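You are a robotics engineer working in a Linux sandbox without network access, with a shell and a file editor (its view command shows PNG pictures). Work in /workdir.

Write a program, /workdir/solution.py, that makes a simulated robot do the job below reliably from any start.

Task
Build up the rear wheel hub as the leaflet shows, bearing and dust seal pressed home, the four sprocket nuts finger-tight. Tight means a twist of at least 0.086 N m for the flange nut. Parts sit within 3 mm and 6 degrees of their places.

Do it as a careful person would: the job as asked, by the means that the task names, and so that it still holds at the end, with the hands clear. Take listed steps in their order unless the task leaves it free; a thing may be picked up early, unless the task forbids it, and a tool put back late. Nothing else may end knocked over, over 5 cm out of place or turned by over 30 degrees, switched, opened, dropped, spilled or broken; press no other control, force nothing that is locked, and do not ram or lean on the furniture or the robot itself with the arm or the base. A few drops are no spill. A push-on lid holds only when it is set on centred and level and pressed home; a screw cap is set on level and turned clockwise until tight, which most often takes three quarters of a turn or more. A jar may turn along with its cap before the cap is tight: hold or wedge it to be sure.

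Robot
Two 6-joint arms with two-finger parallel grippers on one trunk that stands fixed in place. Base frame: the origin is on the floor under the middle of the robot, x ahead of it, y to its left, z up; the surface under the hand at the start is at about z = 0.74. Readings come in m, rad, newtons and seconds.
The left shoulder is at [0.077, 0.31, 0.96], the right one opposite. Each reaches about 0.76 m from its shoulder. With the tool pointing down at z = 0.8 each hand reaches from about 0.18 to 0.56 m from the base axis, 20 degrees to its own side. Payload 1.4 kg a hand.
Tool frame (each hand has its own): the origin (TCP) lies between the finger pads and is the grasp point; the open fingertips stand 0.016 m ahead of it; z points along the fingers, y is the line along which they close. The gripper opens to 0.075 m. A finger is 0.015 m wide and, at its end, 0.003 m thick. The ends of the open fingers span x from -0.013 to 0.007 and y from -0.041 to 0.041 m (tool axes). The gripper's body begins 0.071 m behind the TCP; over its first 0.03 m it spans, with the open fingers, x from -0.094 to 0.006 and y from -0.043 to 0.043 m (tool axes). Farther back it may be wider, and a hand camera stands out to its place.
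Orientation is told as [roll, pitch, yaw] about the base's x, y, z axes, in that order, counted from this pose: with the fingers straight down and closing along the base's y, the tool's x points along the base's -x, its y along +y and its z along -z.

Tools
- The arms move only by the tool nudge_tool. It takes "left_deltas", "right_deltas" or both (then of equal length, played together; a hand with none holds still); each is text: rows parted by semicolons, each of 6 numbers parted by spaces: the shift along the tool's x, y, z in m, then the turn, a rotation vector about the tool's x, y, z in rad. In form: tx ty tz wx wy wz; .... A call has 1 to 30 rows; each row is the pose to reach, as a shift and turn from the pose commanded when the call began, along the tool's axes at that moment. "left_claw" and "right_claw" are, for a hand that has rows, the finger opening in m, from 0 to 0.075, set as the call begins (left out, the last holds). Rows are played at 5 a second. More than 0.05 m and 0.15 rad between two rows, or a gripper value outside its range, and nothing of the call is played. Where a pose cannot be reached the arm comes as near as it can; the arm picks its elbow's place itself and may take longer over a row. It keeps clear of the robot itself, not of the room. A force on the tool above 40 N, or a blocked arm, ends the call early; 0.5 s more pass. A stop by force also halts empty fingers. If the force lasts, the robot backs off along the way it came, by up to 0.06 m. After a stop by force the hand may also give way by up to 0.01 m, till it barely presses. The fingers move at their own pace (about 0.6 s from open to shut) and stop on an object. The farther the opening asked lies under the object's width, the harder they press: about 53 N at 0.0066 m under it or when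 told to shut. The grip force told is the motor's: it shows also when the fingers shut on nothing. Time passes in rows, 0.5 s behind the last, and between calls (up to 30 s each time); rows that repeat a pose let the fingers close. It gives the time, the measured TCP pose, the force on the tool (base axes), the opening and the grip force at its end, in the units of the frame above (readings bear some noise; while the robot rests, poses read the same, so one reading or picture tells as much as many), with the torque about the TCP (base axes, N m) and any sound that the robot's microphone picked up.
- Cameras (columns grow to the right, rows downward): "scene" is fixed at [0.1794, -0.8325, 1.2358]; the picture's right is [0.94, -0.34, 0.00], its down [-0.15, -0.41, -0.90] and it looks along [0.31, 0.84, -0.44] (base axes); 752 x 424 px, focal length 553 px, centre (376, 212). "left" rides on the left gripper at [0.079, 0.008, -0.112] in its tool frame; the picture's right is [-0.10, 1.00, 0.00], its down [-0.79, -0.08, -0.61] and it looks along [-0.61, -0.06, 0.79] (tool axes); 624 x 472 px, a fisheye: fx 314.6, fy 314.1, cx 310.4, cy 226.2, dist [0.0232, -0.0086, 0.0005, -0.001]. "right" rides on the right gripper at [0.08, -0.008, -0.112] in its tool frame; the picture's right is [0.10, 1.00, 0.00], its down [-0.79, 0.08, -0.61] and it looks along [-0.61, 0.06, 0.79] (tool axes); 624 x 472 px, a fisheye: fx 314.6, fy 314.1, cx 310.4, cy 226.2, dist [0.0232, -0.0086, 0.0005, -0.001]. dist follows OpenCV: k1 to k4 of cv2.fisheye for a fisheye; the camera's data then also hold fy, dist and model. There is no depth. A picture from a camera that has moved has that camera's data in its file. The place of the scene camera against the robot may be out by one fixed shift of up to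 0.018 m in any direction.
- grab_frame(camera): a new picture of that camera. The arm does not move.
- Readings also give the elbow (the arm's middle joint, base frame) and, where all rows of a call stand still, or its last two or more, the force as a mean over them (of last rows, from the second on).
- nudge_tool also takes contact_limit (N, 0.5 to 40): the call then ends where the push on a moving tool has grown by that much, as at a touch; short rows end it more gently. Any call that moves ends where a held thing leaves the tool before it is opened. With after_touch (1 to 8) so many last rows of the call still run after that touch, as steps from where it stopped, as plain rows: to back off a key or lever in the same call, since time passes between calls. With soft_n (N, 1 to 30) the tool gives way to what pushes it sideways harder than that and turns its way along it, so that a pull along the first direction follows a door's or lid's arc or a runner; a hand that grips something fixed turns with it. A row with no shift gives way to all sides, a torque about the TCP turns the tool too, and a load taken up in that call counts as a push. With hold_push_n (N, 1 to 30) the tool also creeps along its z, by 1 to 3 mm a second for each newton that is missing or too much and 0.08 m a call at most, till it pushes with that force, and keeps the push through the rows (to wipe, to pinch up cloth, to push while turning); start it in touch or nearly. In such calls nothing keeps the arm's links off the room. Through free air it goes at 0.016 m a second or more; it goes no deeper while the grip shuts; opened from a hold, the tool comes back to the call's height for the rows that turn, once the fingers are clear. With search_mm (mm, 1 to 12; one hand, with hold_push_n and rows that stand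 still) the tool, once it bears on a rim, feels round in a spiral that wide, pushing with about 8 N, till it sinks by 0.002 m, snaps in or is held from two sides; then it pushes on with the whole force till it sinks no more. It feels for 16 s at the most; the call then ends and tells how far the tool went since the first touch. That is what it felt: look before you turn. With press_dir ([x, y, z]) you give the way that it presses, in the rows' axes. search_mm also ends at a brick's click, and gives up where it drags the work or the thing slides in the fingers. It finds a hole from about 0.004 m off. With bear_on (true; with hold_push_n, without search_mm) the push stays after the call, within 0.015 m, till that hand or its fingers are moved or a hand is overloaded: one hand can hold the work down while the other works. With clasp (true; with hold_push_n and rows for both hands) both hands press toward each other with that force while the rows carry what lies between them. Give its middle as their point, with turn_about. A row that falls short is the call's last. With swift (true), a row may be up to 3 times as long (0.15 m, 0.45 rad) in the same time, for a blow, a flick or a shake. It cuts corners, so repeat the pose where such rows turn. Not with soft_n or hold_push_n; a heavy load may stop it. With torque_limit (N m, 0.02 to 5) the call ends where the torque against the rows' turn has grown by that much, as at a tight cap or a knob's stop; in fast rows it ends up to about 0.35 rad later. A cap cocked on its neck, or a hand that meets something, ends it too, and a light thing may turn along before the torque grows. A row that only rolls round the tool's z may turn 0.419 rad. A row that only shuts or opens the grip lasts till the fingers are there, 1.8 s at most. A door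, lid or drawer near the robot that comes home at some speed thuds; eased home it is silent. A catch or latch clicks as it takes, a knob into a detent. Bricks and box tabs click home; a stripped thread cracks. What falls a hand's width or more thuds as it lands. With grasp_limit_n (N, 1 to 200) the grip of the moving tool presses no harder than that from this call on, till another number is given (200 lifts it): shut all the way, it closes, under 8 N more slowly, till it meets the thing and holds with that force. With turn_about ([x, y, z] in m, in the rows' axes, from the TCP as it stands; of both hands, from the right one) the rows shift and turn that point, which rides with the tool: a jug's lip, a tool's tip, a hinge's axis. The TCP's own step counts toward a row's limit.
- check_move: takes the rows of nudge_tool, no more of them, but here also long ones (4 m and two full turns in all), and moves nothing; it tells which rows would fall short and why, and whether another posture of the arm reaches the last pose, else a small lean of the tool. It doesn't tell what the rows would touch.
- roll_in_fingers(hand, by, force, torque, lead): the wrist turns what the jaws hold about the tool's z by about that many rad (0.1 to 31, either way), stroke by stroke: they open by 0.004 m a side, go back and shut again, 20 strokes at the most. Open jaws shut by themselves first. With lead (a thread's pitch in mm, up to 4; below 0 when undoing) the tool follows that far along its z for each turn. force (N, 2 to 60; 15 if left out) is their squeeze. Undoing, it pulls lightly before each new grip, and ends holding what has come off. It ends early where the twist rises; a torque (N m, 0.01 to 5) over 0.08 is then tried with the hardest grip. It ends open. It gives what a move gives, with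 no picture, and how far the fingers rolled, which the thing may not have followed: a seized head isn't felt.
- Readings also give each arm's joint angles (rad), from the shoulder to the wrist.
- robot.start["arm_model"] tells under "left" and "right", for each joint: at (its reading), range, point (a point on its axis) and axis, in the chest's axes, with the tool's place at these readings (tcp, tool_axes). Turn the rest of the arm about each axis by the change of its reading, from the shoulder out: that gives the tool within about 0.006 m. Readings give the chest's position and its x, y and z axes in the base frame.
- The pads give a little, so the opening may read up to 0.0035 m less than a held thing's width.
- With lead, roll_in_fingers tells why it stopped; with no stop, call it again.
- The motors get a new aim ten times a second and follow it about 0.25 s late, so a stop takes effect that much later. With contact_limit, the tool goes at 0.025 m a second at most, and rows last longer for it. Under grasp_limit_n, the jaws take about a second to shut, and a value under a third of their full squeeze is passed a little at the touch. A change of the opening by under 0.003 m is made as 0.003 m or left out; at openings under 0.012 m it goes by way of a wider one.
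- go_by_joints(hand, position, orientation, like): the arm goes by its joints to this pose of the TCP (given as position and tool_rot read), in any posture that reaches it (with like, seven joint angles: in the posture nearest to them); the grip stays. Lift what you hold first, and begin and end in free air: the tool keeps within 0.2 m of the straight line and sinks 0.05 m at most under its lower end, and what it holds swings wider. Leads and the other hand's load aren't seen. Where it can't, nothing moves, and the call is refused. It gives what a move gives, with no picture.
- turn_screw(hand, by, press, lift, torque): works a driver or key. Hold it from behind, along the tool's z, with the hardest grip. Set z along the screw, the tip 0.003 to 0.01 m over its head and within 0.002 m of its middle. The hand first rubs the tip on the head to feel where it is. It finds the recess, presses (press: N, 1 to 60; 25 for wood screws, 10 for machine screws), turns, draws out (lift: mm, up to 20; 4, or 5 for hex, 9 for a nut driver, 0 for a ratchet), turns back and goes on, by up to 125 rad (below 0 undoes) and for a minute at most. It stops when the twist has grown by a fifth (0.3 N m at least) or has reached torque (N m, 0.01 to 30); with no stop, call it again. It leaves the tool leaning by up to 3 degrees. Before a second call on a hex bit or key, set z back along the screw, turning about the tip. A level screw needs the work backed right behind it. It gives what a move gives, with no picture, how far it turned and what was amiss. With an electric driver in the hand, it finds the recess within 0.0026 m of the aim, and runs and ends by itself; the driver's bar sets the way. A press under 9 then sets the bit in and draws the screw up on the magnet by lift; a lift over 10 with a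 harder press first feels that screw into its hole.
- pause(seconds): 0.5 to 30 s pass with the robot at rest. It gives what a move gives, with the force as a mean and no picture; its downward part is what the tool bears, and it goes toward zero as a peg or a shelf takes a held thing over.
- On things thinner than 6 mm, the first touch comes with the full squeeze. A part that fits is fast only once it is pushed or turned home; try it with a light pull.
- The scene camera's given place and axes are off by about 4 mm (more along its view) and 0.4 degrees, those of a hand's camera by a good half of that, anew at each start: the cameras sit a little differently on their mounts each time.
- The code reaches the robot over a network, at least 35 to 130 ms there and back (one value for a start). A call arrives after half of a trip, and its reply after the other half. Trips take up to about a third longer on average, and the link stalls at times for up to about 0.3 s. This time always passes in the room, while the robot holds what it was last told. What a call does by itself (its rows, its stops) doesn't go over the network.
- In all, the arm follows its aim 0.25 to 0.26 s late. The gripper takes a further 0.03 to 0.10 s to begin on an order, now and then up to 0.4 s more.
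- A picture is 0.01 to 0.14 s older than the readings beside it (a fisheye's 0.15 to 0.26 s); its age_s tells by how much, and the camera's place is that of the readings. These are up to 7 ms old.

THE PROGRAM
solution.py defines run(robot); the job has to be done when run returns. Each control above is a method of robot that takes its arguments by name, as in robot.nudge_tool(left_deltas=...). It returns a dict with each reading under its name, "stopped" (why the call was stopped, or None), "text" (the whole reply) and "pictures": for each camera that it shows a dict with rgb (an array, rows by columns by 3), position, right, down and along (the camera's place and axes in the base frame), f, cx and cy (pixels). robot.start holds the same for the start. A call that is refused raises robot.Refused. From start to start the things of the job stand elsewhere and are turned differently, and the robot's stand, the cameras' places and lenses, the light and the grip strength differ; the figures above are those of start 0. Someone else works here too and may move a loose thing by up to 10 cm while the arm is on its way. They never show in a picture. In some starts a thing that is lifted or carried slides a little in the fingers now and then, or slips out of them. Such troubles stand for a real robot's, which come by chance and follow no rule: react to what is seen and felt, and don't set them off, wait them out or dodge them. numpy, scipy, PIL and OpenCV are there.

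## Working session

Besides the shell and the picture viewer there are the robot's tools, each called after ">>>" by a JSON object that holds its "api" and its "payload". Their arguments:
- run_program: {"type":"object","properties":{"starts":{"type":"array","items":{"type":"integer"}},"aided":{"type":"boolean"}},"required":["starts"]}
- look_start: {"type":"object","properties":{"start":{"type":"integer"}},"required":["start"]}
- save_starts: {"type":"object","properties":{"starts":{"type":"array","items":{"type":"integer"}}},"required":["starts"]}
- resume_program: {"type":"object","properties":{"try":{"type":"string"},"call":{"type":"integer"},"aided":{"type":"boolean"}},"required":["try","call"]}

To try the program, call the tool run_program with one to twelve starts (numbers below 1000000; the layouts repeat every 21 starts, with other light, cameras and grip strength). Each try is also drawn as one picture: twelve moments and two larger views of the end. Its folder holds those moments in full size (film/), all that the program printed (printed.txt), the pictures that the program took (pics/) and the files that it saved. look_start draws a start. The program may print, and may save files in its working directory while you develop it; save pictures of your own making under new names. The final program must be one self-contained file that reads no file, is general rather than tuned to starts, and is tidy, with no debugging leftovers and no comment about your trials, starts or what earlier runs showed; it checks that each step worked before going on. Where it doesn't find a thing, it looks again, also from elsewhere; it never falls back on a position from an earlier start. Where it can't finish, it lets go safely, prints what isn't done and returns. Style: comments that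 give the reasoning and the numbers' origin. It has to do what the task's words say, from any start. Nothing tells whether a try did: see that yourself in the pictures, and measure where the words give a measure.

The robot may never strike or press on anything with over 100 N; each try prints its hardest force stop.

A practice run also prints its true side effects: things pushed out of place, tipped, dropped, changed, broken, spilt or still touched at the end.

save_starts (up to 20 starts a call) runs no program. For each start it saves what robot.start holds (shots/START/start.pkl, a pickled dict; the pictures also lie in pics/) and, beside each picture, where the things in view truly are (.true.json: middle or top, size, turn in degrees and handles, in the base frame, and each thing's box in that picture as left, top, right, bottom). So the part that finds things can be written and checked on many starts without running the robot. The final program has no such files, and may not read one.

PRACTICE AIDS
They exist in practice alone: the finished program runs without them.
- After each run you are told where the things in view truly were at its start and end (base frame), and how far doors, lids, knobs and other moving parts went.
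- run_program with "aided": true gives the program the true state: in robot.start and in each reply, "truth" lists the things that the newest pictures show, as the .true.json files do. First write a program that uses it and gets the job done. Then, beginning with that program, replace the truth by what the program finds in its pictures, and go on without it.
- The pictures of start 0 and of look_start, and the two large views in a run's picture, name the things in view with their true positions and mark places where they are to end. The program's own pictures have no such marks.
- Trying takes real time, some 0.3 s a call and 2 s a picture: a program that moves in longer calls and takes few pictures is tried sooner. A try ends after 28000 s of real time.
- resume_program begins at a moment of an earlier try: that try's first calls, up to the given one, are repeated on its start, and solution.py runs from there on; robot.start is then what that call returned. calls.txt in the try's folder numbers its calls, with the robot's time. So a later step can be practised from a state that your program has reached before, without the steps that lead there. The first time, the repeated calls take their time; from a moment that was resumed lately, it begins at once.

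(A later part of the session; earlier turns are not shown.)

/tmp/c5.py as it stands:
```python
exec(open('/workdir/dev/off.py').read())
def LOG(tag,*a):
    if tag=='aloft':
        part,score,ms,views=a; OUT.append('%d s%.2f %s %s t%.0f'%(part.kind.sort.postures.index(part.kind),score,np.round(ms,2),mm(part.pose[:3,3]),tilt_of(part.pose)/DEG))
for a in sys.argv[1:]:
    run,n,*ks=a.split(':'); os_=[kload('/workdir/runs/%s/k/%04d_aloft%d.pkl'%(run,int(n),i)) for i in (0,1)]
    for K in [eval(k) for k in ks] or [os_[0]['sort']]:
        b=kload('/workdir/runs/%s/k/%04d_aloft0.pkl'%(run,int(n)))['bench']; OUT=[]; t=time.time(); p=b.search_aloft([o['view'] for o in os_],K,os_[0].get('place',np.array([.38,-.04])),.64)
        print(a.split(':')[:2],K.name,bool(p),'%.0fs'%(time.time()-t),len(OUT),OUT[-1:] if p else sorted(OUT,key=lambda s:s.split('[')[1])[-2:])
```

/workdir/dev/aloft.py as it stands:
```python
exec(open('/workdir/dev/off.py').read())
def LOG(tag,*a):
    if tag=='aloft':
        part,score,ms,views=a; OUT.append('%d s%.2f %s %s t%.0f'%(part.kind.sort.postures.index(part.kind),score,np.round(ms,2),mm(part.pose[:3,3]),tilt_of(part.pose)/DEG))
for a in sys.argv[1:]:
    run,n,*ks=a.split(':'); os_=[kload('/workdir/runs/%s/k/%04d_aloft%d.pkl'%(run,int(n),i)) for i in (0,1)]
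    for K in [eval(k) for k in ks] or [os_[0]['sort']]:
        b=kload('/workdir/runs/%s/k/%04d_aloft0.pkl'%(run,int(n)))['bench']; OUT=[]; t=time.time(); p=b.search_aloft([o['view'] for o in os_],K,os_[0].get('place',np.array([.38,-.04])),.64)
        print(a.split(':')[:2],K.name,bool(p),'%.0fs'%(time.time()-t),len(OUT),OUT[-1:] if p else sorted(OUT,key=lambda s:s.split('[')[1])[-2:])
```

>>> {"api": "run_program", "payload": {"starts": [154,156,162,164,145,157,159], "aided": true}}

```text
start 154: the program ran to its end; ended at 762 s after 432 calls; force stops 0; side effects: none; picture: runs/062_start154/film.png
truly, at the start (base frame, m): rear wheel hub middle [0.456, 0.002, 0.771], turned -49.0 degrees; black distance tube middle [0.651, 0.215, 0.757], turned 11.0 degrees; rubber damper middle [0.426, 0.172, 0.751], turned -13.0 degrees; rubber damper middle [0.524, 0.166, 0.751], turned -96.0 degrees; rubber damper middle [0.413, 0.34, 0.751], turned -56.0 degrees; rubber damper middle [0.53, 0.293, 0.751], turned 18.0 degrees; sprocket carrier middle [0.419, -0.186, 0.761], turned -91.0 degrees; chain sprocket middle [0.601, -0.227, 0.752], turned -74.0 degrees; silver axle collar middle [0.341, 0.247, 0.751], turned 116.0 degrees; wheel bearing middle [0.344, 0.165, 0.746], turned 66.0 degrees; green dust seal middle [0.638, -0.009, 0.744], turned 171.0 degrees; flange nut middle [0.309, -0.195, 0.746], turned -132.0 degrees; flange nut middle [0.489, -0.393, 0.746], turned 112.0 degrees; flange nut middle [0.669, -0.372, 0.746], turned 69.0 degrees; flange nut middle [0.491, -0.345, 0.746], turned -158.0 degrees
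truly, at the end (base frame, m): rear wheel hub middle [0.381, -0.037, 0.771], turned -49.0 degrees; black distance tube middle [0.651, 0.215, 0.757], turned 11.0 degrees; rubber damper middle [0.426, 0.172, 0.751], turned -13.0 degrees; rubber damper middle [0.524, 0.166, 0.751], turned -96.0 degrees; rubber damper middle [0.413, 0.34, 0.751], turned -56.0 degrees; rubber damper middle [0.53, 0.293, 0.751], turned 18.0 degrees; sprocket carrier middle [0.377, -0.033, 0.805], turned -46.0 degrees; chain sprocket middle [0.376, -0.032, 0.813], turned 134.0 degrees; silver axle collar middle [0.331, 0.003, 0.827], turned 131.0 degrees; wheel bearing middle [0.344, 0.165, 0.746], turned 66.0 degrees; green dust seal middle [0.377, -0.033, 0.819], turned 124.0 degrees; flange nut middle [0.377, 0.012, 0.829], turned -44.0 degrees; flange nut middle [0.489, -0.393, 0.746], turned 112.0 degrees; flange nut middle [0.669, -0.372, 0.746], turned 69.0 degrees; flange nut middle [0.395, -0.072, 0.823], turned -173.0 degrees; rear hub leaflet middle [0.789, -0.025, 0.873], turned -90.0 degrees
Setback: the sprocket slipped out of the fingers
Setback: the nut slipped out of the fingers
Setback: the seal slipped out of the fingers
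Setback: the collar slipped out of the fingers
^^^^^^^^^^^^^^^^^^^^^^^^^^^^^^^^^^^^^^^^^^^^^^^^^^^^^^^^^^^^^^^
  File "solution.py", line 1761, in set_aside
    elif hand.range(lane[0]) > 0.62 and self.use(hand).rake(part):
                                        ~~~~~~~~~~~~~~~~~~~^^^^^^
  File "solution.py", line 1413, in rake
    edge = points[abs(points[:, 1]) < 7 * MM, 0].max() + 4 * MM
           ~~~~~~~~~~~~~~~~~~~~~~~~~~~~~~~~~~~~~~~~~^^
    return umr_maximum(a, axis, None, out, keepdims, initial, where)
ValueError: zero-size array to reduction operation maximum which has no identity

Not done: collar t=762

start 156: the program ran to its end; ended at 588 s after 305 calls; force stops 0; side effects: none; picture: runs/062_start156/film.png
truly, at the start (base frame, m): rear wheel hub middle [0.492, 0.044, 0.771], turned -77.0 degrees; black distance tube middle [0.5, 0.329, 0.757], turned -3.0 degrees; rubber damper middle [0.413, 0.34, 0.751], turned -30.0 degrees; rubber damper middle [0.511, 0.264, 0.751], turned 13.0 degrees; rubber damper middle [0.304, 0.1, 0.751], turned -17.0 degrees; rubber damper middle [0.589, 0.341, 0.751], turned -16.0 degrees; sprocket carrier middle [0.369, -0.232, 0.761], turned -2.0 degrees; chain sprocket middle [0.576, -0.163, 0.752], turned -71.0 degrees; silver axle collar middle [0.592, 0.162, 0.751], turned -18.0 degrees; wheel bearing middle [0.425, 0.22, 0.746], turned 38.0 degrees; green dust seal middle [0.632, 0.039, 0.744], turned 80.0 degrees; flange nut middle [0.352, -0.023, 0.746], turned 39.0 degrees; flange nut middle [0.493, -0.35, 0.746], turned 142.0 degrees; flange nut middle [0.393, -0.336, 0.746], turned -130.0 degrees; flange nut middle [0.413, -0.119, 0.746], turned -59.0 degrees
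truly, at the end (base frame, m): rear wheel hub middle [0.412, -0.18, 0.771], turned -91.0 degrees; black distance tube middle [0.5, 0.329, 0.757], turned -3.0 degrees; rubber damper middle [0.413, 0.34, 0.751], turned -30.0 degrees; rubber damper middle [0.511, 0.264, 0.751], turned 13.0 degrees; rubber damper middle [0.304, 0.1, 0.751], turned -17.0 degrees; rubber damper middle [0.589, 0.341, 0.751], turned -16.0 degrees; sprocket carrier middle [0.411, -0.179, 0.81], turned 3.0 degrees; chain sprocket middle [0.457, -0.221, 0.8], turned -131.0 degrees; silver axle collar middle [0.592, 0.162, 0.751], turned -18.0 degrees; wheel bearing middle [0.425, 0.22, 0.746], turned 38.0 degrees; green dust seal middle [0.632, 0.039, 0.744], turned 80.0 degrees; flange nut middle [0.377, 0.158, 0.746], turned 58.0 degrees; flange nut middle [0.393, -0.336, 0.746], turned -130.0 degrees; flange nut middle [0.428, -0.399, 0.746], turned -91.0 degrees
Setback: the sprocket slipped out of the fingers
Setback: no sprocket lies on the bench
Setback: no sprocket lies on the bench
Setback: no sprocket lies on the bench
Setback: no sprocket lies on the bench
Not done: sprocket t=588

start 162: the program ran to its end; ended at 929 s after 524 calls; force stops 0; side effects: none; picture: runs/062_start162/film.png
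truly, at the start (base frame, m): rear wheel hub middle [0.473, -0.034, 0.771], turned 94.0 degrees; black distance tube middle [0.502, 0.077, 0.757], turned -131.0 degrees; rubber damper middle [0.337, 0.178, 0.751], turned -26.0 degrees; rubber damper middle [0.405, 0.385, 0.751], turned -45.0 degrees; rubber damper middle [0.471, 0.155, 0.751], turned 111.0 degrees; rubber damper middle [0.63, 0.334, 0.751], turned -106.0 degrees; sprocket carrier middle [0.371, -0.221, 0.761], turned -91.0 degrees; chain sprocket middle [0.553, -0.225, 0.752], turned -70.0 degrees; silver axle collar middle [0.382, 0.098, 0.751], turned 47.0 degrees; wheel bearing middle [0.528, 0.226, 0.746], turned 11.0 degrees; green dust seal middle [0.403, 0.28, 0.744], turned -32.0 degrees; flange nut middle [0.406, -0.379, 0.746], turned -167.0 degrees; flange nut middle [0.339, -0.365, 0.746], turned -174.0 degrees; flange nut middle [0.276, -0.188, 0.746], turned -127.0 degrees; flange nut middle [0.375, -0.304, 0.746], turned 0.0 degrees
truly, at the end (base frame, m): rear wheel hub middle [0.375, -0.022, 0.771], turned 96.0 degrees; black distance tube middle [0.502, 0.077, 0.757], turned -131.0 degrees; rubber damper middle [0.337, 0.178, 0.751], turned -26.0 degrees; rubber damper middle [0.405, 0.385, 0.751], turned -45.0 degrees; rubber damper middle [0.471, 0.155, 0.751], turned 111.0 degrees; rubber damper middle [0.63, 0.334, 0.751], turned -106.0 degrees; sprocket carrier middle [0.374, -0.022, 0.805], turned -87.0 degrees; chain sprocket middle [0.374, -0.022, 0.813], turned 3.0 degrees; silver axle collar middle [0.382, 0.031, 0.827], turned -7.0 degrees; wheel bearing middle [0.528, 0.226, 0.746], turned 11.0 degrees; green dust seal middle [0.374, -0.022, 0.819], turned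 -95.0 degrees; flange nut middle [0.383, -0.176, 0.746], turned -119.0 degrees; flange nut middle [0.339, -0.365, 0.746], turned -174.0 degrees; flange nut middle [0.404, 0.011, 0.829], turned -50.0 degrees; flange nut middle [0.375, -0.304, 0.746], turned 0.0 degrees; rear hub leaflet middle [0.742, -0.002, 0.873], turned -90.0 degrees
truly, parts that move: light switch rocker turns from -7 (shut) to 7 (open) degrees: 7 at the start, 7 to 7 on the way, 7 at the end
Setback: the sprocket slipped out of the fingers
Setback: the nut slipped out of the fingers
Setback: the seal slipped out of the fingers
Setback: no seal lies on the bench
Setback: no seal lies on the bench
Setback: no seal lies on the bench
Setback: the collar slipped out of the fingers
^^^^^^^^^^^^^^^^^^^^^^^^^^^^^^^^^^^^^^^^^^^^^^^^^^^^^^^^^^^^^^^
  File "solution.py", line 1761, in set_aside
    elif hand.range(lane[0]) > 0.62 and self.use(hand).rake(part):
                                        ~~~~~~~~~~~~~~~~~~~^^^^^^
  File "solution.py", line 1413, in rake
    edge = points[abs(points[:, 1]) < 7 * MM, 0].max() + 4 * MM
           ~~~~~~~~~~~~~~~~~~~~~~~~~~~~~~~~~~~~~~~~~^^
    return umr_maximum(a, axis, None, out, keepdims, initial, where)
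ValueError: zero-size array to reduction operation maximum which has no identity

Not done: collar t=929

start 164: the program ran to its end; ended at 710 s after 301 calls; force stops 0; side effects: none; picture: runs/062_start164/film.png
truly, at the start (base frame, m): rear wheel hub middle [0.529, -0.029, 0.771], turned -94.0 degrees; black distance tube middle [0.352, 0.038, 0.757], turned 138.0 degrees; rubber damper middle [0.403, 0.332, 0.751], turned -169.0 degrees; rubber damper middle [0.488, 0.417, 0.751], turned 47.0 degrees; rubber damper middle [0.559, 0.128, 0.751], turned 177.0 degrees; rubber damper middle [0.455, 0.169, 0.751], turned 90.0 degrees; sprocket carrier middle [0.385, -0.195, 0.761], turned -84.0 degrees; chain sprocket middle [0.598, -0.227, 0.752], turned -73.0 degrees; silver axle collar middle [0.34, 0.101, 0.751], turned -39.0 degrees; wheel bearing middle [0.623, 0.35, 0.746], turned 123.0 degrees; green dust seal middle [0.511, 0.278, 0.744], turned 65.0 degrees; flange nut middle [0.633, -0.385, 0.746], turned 48.0 degrees; flange nut middle [0.368, -0.074, 0.746], turned -75.0 degrees; flange nut middle [0.441, -0.346, 0.746], turned -116.0 degrees; flange nut middle [0.406, -0.419, 0.746], turned -163.0 degrees
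truly, at the end (base frame, m): rear wheel hub middle [0.375, -0.036, 0.771], turned -95.0 degrees; black distance tube middle [0.361, 0.199, 0.757], turned 168.0 degrees; rubber damper middle [0.403, 0.332, 0.751], turned -169.0 degrees; rubber damper middle [0.488, 0.417, 0.751], turned 47.0 degrees; rubber damper middle [0.559, 0.128, 0.751], turned 177.0 degrees; rubber damper middle [0.455, 0.169, 0.751], turned 90.0 degrees; sprocket carrier middle [0.374, -0.035, 0.81], turned -95.0 degrees; chain sprocket middle [0.409, -0.086, 0.8], turned 8.0 degrees; silver axle collar middle [0.34, 0.101, 0.751], turned -39.0 degrees; wheel bearing middle [0.623, 0.35, 0.746], turned 123.0 degrees; green dust seal middle [0.511, 0.278, 0.744], turned 65.0 degrees; flange nut middle [0.633, -0.385, 0.746], turned 48.0 degrees; flange nut middle [0.36, -0.316, 0.746], turned -90.0 degrees; flange nut middle [0.441, -0.346, 0.746], turned -116.0 degrees; flange nut middle [0.406, -0.419, 0.746], turned -163.0 degrees
Setback: the sprocket slipped out of the fingers
Setback: no sprocket lies on the bench
Setback: no sprocket lies on the bench
Setback: no sprocket lies on the bench
Setback: no sprocket lies on the bench
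Not done: sprocket t=710

start 145: the program ran to its end; ended at 423 s after 185 calls; force stops 0; side effects: none; picture: runs/062_start145/film.png
truly, at the start (base frame, m): rear wheel hub middle [0.407, -0.015, 0.771], turned 0.0 degrees; black distance tube middle [0.483, 0.24, 0.757], turned -138.0 degrees; rubber damper middle [0.397, 0.28, 0.751], turned -27.0 degrees; rubber damper middle [0.742, 0.262, 0.751], turned 23.0 degrees; rubber damper middle [0.539, 0.121, 0.751], turned 95.0 degrees; rubber damper middle [0.543, -0.009, 0.751], turned 16.0 degrees; sprocket carrier middle [0.417, -0.23, 0.761], turned -71.0 degrees; chain sprocket middle [0.603, -0.225, 0.752], turned -70.0 degrees; silver axle collar middle [0.608, 0.148, 0.751], turned 170.0 degrees; wheel bearing middle [0.433, 0.13, 0.746], turned 49.0 degrees; green dust seal middle [0.652, -0.018, 0.744], turned -64.0 degrees; flange nut middle [0.407, -0.356, 0.746], turned 151.0 degrees; flange nut middle [0.471, -0.443, 0.746], turned 110.0 degrees; flange nut middle [0.591, -0.387, 0.746], turned 75.0 degrees; flange nut middle [0.405, -0.43, 0.746], turned 59.0 degrees
truly, at the end (base frame, m): rear wheel hub middle [0.383, -0.014, 0.771], turned -2.0 degrees; black distance tube middle [0.406, 0.023, 0.795], turned 164.0 degrees; rubber damper middle [0.397, 0.28, 0.751], turned -27.0 degrees; rubber damper middle [0.742, 0.262, 0.751], turned 23.0 degrees; rubber damper middle [0.539, 0.121, 0.751], turned 95.0 degrees; rubber damper middle [0.543, -0.009, 0.751], turned 16.0 degrees; sprocket carrier middle [0.417, -0.23, 0.761], turned -71.0 degrees; chain sprocket middle [0.603, -0.225, 0.752], turned -70.0 degrees; silver axle collar middle [0.608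, 0.148, 0.751], turned 170.0 degrees; wheel bearing middle [0.433, 0.13, 0.746], turned 49.0 degrees; green dust seal middle [0.652, -0.018, 0.744], turned -64.0 degrees; flange nut middle [0.407, -0.356, 0.746], turned 151.0 degrees; flange nut middle [0.471, -0.443, 0.746], turned 110.0 degrees; flange nut middle [0.591, -0.387, 0.746], turned 75.0 degrees; flange nut middle [0.405, -0.43, 0.746], turned 59.0 degrees; pressure plate middle [0.618, 0.845, 0.751], turned -75.0 degrees
Setback: the tube slipped out of the fingers
Setback: no tube lies on the bench
Setback: no tube lies on the bench
^^^^^^^^^^^^^^^^^^^^^^^^^^^^^^^^^^^^^^^^^^^^^^^^^^^^^^^^^^^^^^^
  File "solution.py", line 1761, in set_aside
    elif hand.range(lane[0]) > 0.62 and self.use(hand).rake(part):
                                        ~~~~~~~~~~~~~~~~~~~^^^^^^
  File "solution.py", line 1413, in rake
    edge = points[abs(points[:, 1]) < 7 * MM, 0].max() + 4 * MM
           ~~~~~~~~~~~~~~~~~~~~~~~~~~~~~~~~~~~~~~~~~^^
    return umr_maximum(a, axis, None, out, keepdims, initial, where)
ValueError: zero-size array to reduction operation maximum which has no identity

Not done: distance tube t=423

start 157: the program ran to its end; ended at 456 s after 243 calls; force stops 0; side effects: none; picture: runs/062_start157/film.png
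truly, at the start (base frame, m): rear wheel hub middle [0.542, -0.06, 0.771], turned 41.0 degrees; black distance tube middle [0.428, 0.109, 0.757], turned 77.0 degrees; rubber damper middle [0.546, 0.214, 0.751], turned 106.0 degrees; rubber damper middle [0.36, 0.316, 0.751], turned -164.0 degrees; rubber damper middle [0.497, 0.113, 0.751], turned 130.0 degrees; rubber damper middle [0.653, 0.266, 0.751], turned -169.0 degrees; sprocket carrier middle [0.399, -0.262, 0.761], turned 166.0 degrees; chain sprocket middle [0.598, -0.271, 0.752], turned -70.0 degrees; silver axle collar middle [0.375, 0.135, 0.751], turned 44.0 degrees; wheel bearing middle [0.367, -0.127, 0.746], turned -58.0 degrees; green dust seal middle [0.517, 0.334, 0.744], turned -63.0 degrees; flange nut middle [0.447, -0.473, 0.746], turned 53.0 degrees; flange nut middle [0.494, -0.415, 0.746], turned 69.0 degrees; flange nut middle [0.364, 0.005, 0.746], turned -97.0 degrees; flange nut middle [0.569, -0.47, 0.746], turned -3.0 degrees
truly, at the end (base frame, m): rear wheel hub middle [0.375, -0.038, 0.771], turned 41.0 degrees; black distance tube middle [0.397, 0.002, 0.797], turned 38.0 degrees; rubber damper middle [0.546, 0.214, 0.751], turned 106.0 degrees; rubber damper middle [0.36, 0.316, 0.751], turned -164.0 degrees; rubber damper middle [0.497, 0.113, 0.751], turned 130.0 degrees; rubber damper middle [0.653, 0.266, 0.751], turned -169.0 degrees; sprocket carrier middle [0.399, -0.262, 0.761], turned 166.0 degrees; chain sprocket middle [0.598, -0.271, 0.752], turned -70.0 degrees; silver axle collar middle [0.375, 0.135, 0.751], turned 44.0 degrees; wheel bearing middle [0.377, -0.402, 0.746], turned -110.0 degrees; green dust seal middle [0.517, 0.334, 0.744], turned -63.0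 degrees; flange nut middle [0.447, -0.473, 0.746], turned 53.0 degrees; flange nut middle [0.494, -0.415, 0.746], turned 69.0 degrees; flange nut middle [0.417, 0.195, 0.746], turned -60.0 degrees; flange nut middle [0.569, -0.47, 0.746], turned -3.0 degrees
Setback: the tube slipped out of the fingers
Setback: the tube isn't where it was
Setback: the tube isn't where it was
Setback: the tube isn't where it was
Setback: the tube isn't where it was
Not done: distance tube t=456

start 159: the program ran to its end; ended at 646 s after 329 calls; force stops 0; side effects: none; picture: runs/062_start159/film.png
truly, at the start (base frame, m): rear wheel hub middle [0.515, -0.136, 0.771], turned 0.0 degrees; black distance tube middle [0.495, 0.17, 0.757], turned -121.0 degrees; rubber damper middle [0.504, 0.047, 0.751], turned -16.0 degrees; rubber damper middle [0.345, 0.073, 0.751], turned 144.0 degrees; rubber damper middle [0.36, -0.046, 0.751], turned -76.0 degrees; rubber damper middle [0.603, 0.21, 0.751], turned 172.0 degrees; sprocket carrier middle [0.437, -0.292, 0.761], turned -92.0 degrees; chain sprocket middle [0.607, -0.327, 0.752], turned -75.0 degrees; silver axle collar middle [0.444, 0.086, 0.751], turned -162.0 degrees; wheel bearing middle [0.587, -0.003, 0.746], turned 175.0 degrees; green dust seal middle [0.487, 0.295, 0.744], turned -102.0 degrees; flange nut middle [0.4, -0.146, 0.746], turned 159.0 degrees; flange nut middle [0.484, -0.414, 0.746], turned 128.0 degrees; flange nut middle [0.423, -0.396, 0.746], turned -158.0 degrees; flange nut middle [0.365, -0.434, 0.746], turned 149.0 degrees
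truly, at the end (base frame, m): rear wheel hub middle [0.379, -0.041, 0.771], turned 0.0 degrees; black distance tube middle [0.38, -0.041, 0.772], turned 136.0 degrees; rubber damper middle [0.504, 0.047, 0.751], turned -16.0 degrees; rubber damper middle [0.345, 0.073, 0.751], turned 144.0 degrees; rubber damper middle [0.398, 0.205, 0.751], turned -119.0 degrees; rubber damper middle [0.603, 0.21, 0.751], turned 172.0 degrees; sprocket carrier middle [0.437, -0.292, 0.761], turned -92.0 degrees; chain sprocket middle [0.607, -0.327, 0.752], turned -75.0 degrees; silver axle collar middle [0.444, 0.086, 0.751], turned -162.0 degrees; wheel bearing middle [0.4, -0.065, 0.797], turned -126.0 degrees; green dust seal middle [0.487, 0.295, 0.744], turned -102.0 degrees; flange nut middle [0.427, -0.471, 0.746], turned 0.0 degrees; flange nut middle [0.484, -0.414, 0.746], turned 128.0 degrees; flange nut middle [0.423, -0.396, 0.746], turned -158.0 degrees; flange nut middle [0.365, -0.434, 0.746], turned 149.0 degrees
Setback: the bearing slipped out of the fingers
Setback: no bearing lies on the bench
Setback: no bearing lies on the bench
Setback: no bearing lies on the bench
Setback: no bearing lies on the bench
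Not done: bearing t=646
```

```bash
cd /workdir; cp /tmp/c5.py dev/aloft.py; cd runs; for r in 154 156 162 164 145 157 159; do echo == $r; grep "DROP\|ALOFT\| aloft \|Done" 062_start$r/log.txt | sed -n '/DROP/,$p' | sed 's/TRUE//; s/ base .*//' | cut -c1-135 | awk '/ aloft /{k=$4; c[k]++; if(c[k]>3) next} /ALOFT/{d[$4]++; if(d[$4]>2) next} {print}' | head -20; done
```

```text
== 154
#120 t243 DROP sprocket r 74
#128 t256 aloft sprocket 0 s 0.58 [0.89 0.85] [457.8 -129.8 771.8] tilt 25  ('[10.2 1.8 -33.8]', 25, 'h73')
#128 t256 ALOFT sprocket True [('[468.0 -128.0 774.0]', 25)]
#186 t345 >> Done: sprocket
#204 t372 DROP nut r 28
#214 t388 aloft nut 1 s 0.84 [0.78 0.63] [385.3 -75.9 817.1] tilt 0  ('[8.7 1.9 -6.1]', 99, 'h25')
#214 t388 aloft nut 1 s 0.75 [0.77 0.63] [385.3 -75.9 817.1] tilt 0  ('[8.7 1.9 -6.1]', 99, 'h25')
#214 t388 ALOFT nut False [('[394.0 -74.0 823.0]', 99)]
#277 t495 >> Done: nut 1
#321 t576 DROP seal r 56
#331 t590 aloft seal 0 s 0.57 [0.7  0.77] [350.2 -89.0 822.2] tilt 18  ('[8.8 1.0 -9.2]', 17, 'h24')
#331 t590 ALOFT seal True [('[359.0 -88.0 825.0]', 17)]
#395 t682 >> Done: dust seal
#412 t715 DROP collar r 41
#422 t731 aloft collar 1 s 0.46 [0.36 0.27] [309.7 -19.6 817.7] tilt 0  ('[21.3 22.6 -1.7]', 180, 'h22')
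#422 t731 aloft collar 1 s 0.46 [0.4 0. ] [357.0 -64.8 817.7] tilt 0  ('[-26.0 67.8 -1.7]', 180, 'h22')
#422 t731 aloft collar 1 s 0.44 [0.32 0.4 ] [306.2 -52.5 817.7] tilt 0  ('[24.8 55.5 -1.7]', 180, 'h22')
#422 t731 ALOFT collar False [('[331.0 3.0 827.0]', 180)]
== 156
#164 t308 DROP sprocket r 33
#172 t320 aloft sprocket 0 s 0.46 [0.8  0.89] [423.3 -93.3 797.6] tilt 41  ('[-5.3 -1.7 -59.6]', 41, 'h125')
#172 t320 ALOFT sprocket True [('[418.0 -95.0 800.0]', 41)]
#193 t361 ALOFT sprocket False [('[449.0 -229.0 801.0]', 37)]
== 162
#122 t239 DROP sprocket r 27
#130 t251 aloft sprocket 0 s 0.56 [0.75 0.67] [413.0 -71.3 798.2] tilt 38  ('[2.0 3.3 -63.2]', 38, 'h131')
#130 t251 ALOFT sprocket True [('[415.0 -68.0 801.0]', 38)]
#194 t342 >> Done: sprocket
#209 t366 DROP nut r 46
#219 t381 aloft nut 0 s 0.81 [0.72 0.72] [388.1 -72.5 815.9] tilt 0  ('[-0.1 4.5 0.1]', 0, 'h12')
#219 t381 ALOFT nut True [('[388.0 -68.0 822.0]', 0)]
#277 t461 >> Done: nut 1
#297 t496 DROP seal r 20
#306 t516 aloft seal 0 s 0.65 [0.33 0.39] [372.2 -2.7 822.3] tilt 0  ('[-0.2 3.7 -9.3]', 21, 'h27')
#306 t516 ALOFT seal False [('[372.0 1.0 826.0]', 21)]
#352 t614 aloft seal 0 s 0.53 [0.39 0.44] [371.7 -2.4 823.2] tilt 14  ('[0.3 3.4 -10.2]', 21, 'h27')
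#352 t614 ALOFT seal False [('[372.0 1.0 826.0]', 21)]
#382 t673 aloft seal 0 s 0.55 [0.29 0.32] [370.2 -1.6 822.3] tilt 0  ('[1.8 2.6 -9.3]', 21, 'h27')
#487 t847 >> Done: dust seal
#506 t878 DROP collar r 30
#514 t892 aloft collar 1 s 0.77 [0.64 0.53] [380.2 27.1 818.4] tilt 0  ('[1.8 3.9 -6.4]', 90, 'h31')
#514 t892 aloft collar 1 s 0.62 [0.65 0.53] [380.2 27.1 818.4] tilt 0  ('[1.8 3.9 -6.4]', 90, 'h31')
#514 t892 aloft collar 1 s 0.58 [0.35 0.37] [375.8 -77.6 816.7] tilt 0  ('[6.2 108.6 -4.7]', 90, 'h31')
#514 t892 ALOFT collar False [('[382.0 31.0 827.0]', 90)]
== 164
#160 t315 DROP sprocket r 27
#169 t329 aloft sprocket 0 s 0.55 [0.23 0.32] [401.6 -75.7 809.9] tilt 28  ('[7.4 -10.3 -78.9]', 41, 'h139')
#169 t329 aloft sprocket 0 s 0.46 [0.24 0.31] [401.2 -77.9 808.7] tilt 31  ('[7.8 -8.1 -77.7]', 41, 'h139')
#169 t329 aloft sprocket 0 s 0.44 [0.23 0.3 ] [396.9 -80.8 808.3] tilt 26  ('[12.1 -5.2 -77.3]', 41, 'h139')
#169 t329 ALOFT sprocket False [('[409.0 -86.0 800.0]', 41)]
#217 t460 ALOFT sprocket False [('[409.0 -86.0 800.0]', 41)]
== 145
#94 t212 DROP tube r 44
#104 t226 aloft tube 1 s 0.61 [0.42 0.5 ] [412.4 -24.2 779.4] tilt 0  ('[-6.4 47.2 -1.4]', 0, 'h34')
#104 t226 ALOFT tube False [('[406.0 23.0 795.0]', 0)]
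#151 t337 ALOFT tube False [('[406.0 23.0 795.0]', 0)]
== 157
#130 t251 DROP tube r 31
#141 t273 aloft tube 1 s 0.56 [0.37 0.58] [405.5 -6.2 779.0] tilt 0  ('[-8.5 8.2 -4.0]', 43, 'h43')
#141 t273 aloft tube 1 s 0.56 [0.68 0.42] [401.8 10.4 779.6] tilt 0  ('[-4.8 -8.4 -4.6]', 43, 'h43')
#141 t273 ALOFT tube False [('[397.0 2.0 797.0]', 43)]
== 159
#199 t363 DROP bearing r 52
#209 t377 ALOFT bearing False [('[400.0 -65.0 797.0]', 107)]
#253 t476 ALOFT bearing False [('[400.0 -65.0 797.0]', 107)]
```

```bash
cd /workdir; ls; wc -l src/*; cat dev/mk.sh; ls runs | tail -20
```

```text
__pycache__
an1.py
crop.py
dev
mont.py
pics
runs
shots
solution.py
src
src_ctx12
src_ctx14
src_ctx5
src_ctx8
src_ctx9
src_old
start0
v
    98 src/a_geometry.py
   171 src/b_shapes.py
   195 src/c_view.py
   203 src/d_arm.py
   426 src/e_bench.py
   348 src/f_hand.py
   745 src/g_job.py
  2186 total
#!/bin/bash
# dev build: mk.sh "{'until':3}"   final build: mk.sh final
cd /workdir
if [ "$1" = final ]; then cat src/[a-z]_*.py | grep -v '^ *LOG(' > solution.py; else cat src/[a-z]_*.py dev/log.py > solution.py; echo "CFG=${1:-dict()}" >> solution.py; fi
python -m py_compile solution.py
060_start149
060_start151
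060_start152
060_start154
060_start155
060_start156
060_start157
060_start158
060_start159
060_start162
060_start164
061_start154
061_start159
062_start145
062_start154
062_start156
062_start157
062_start159
062_start162
062_start164
```

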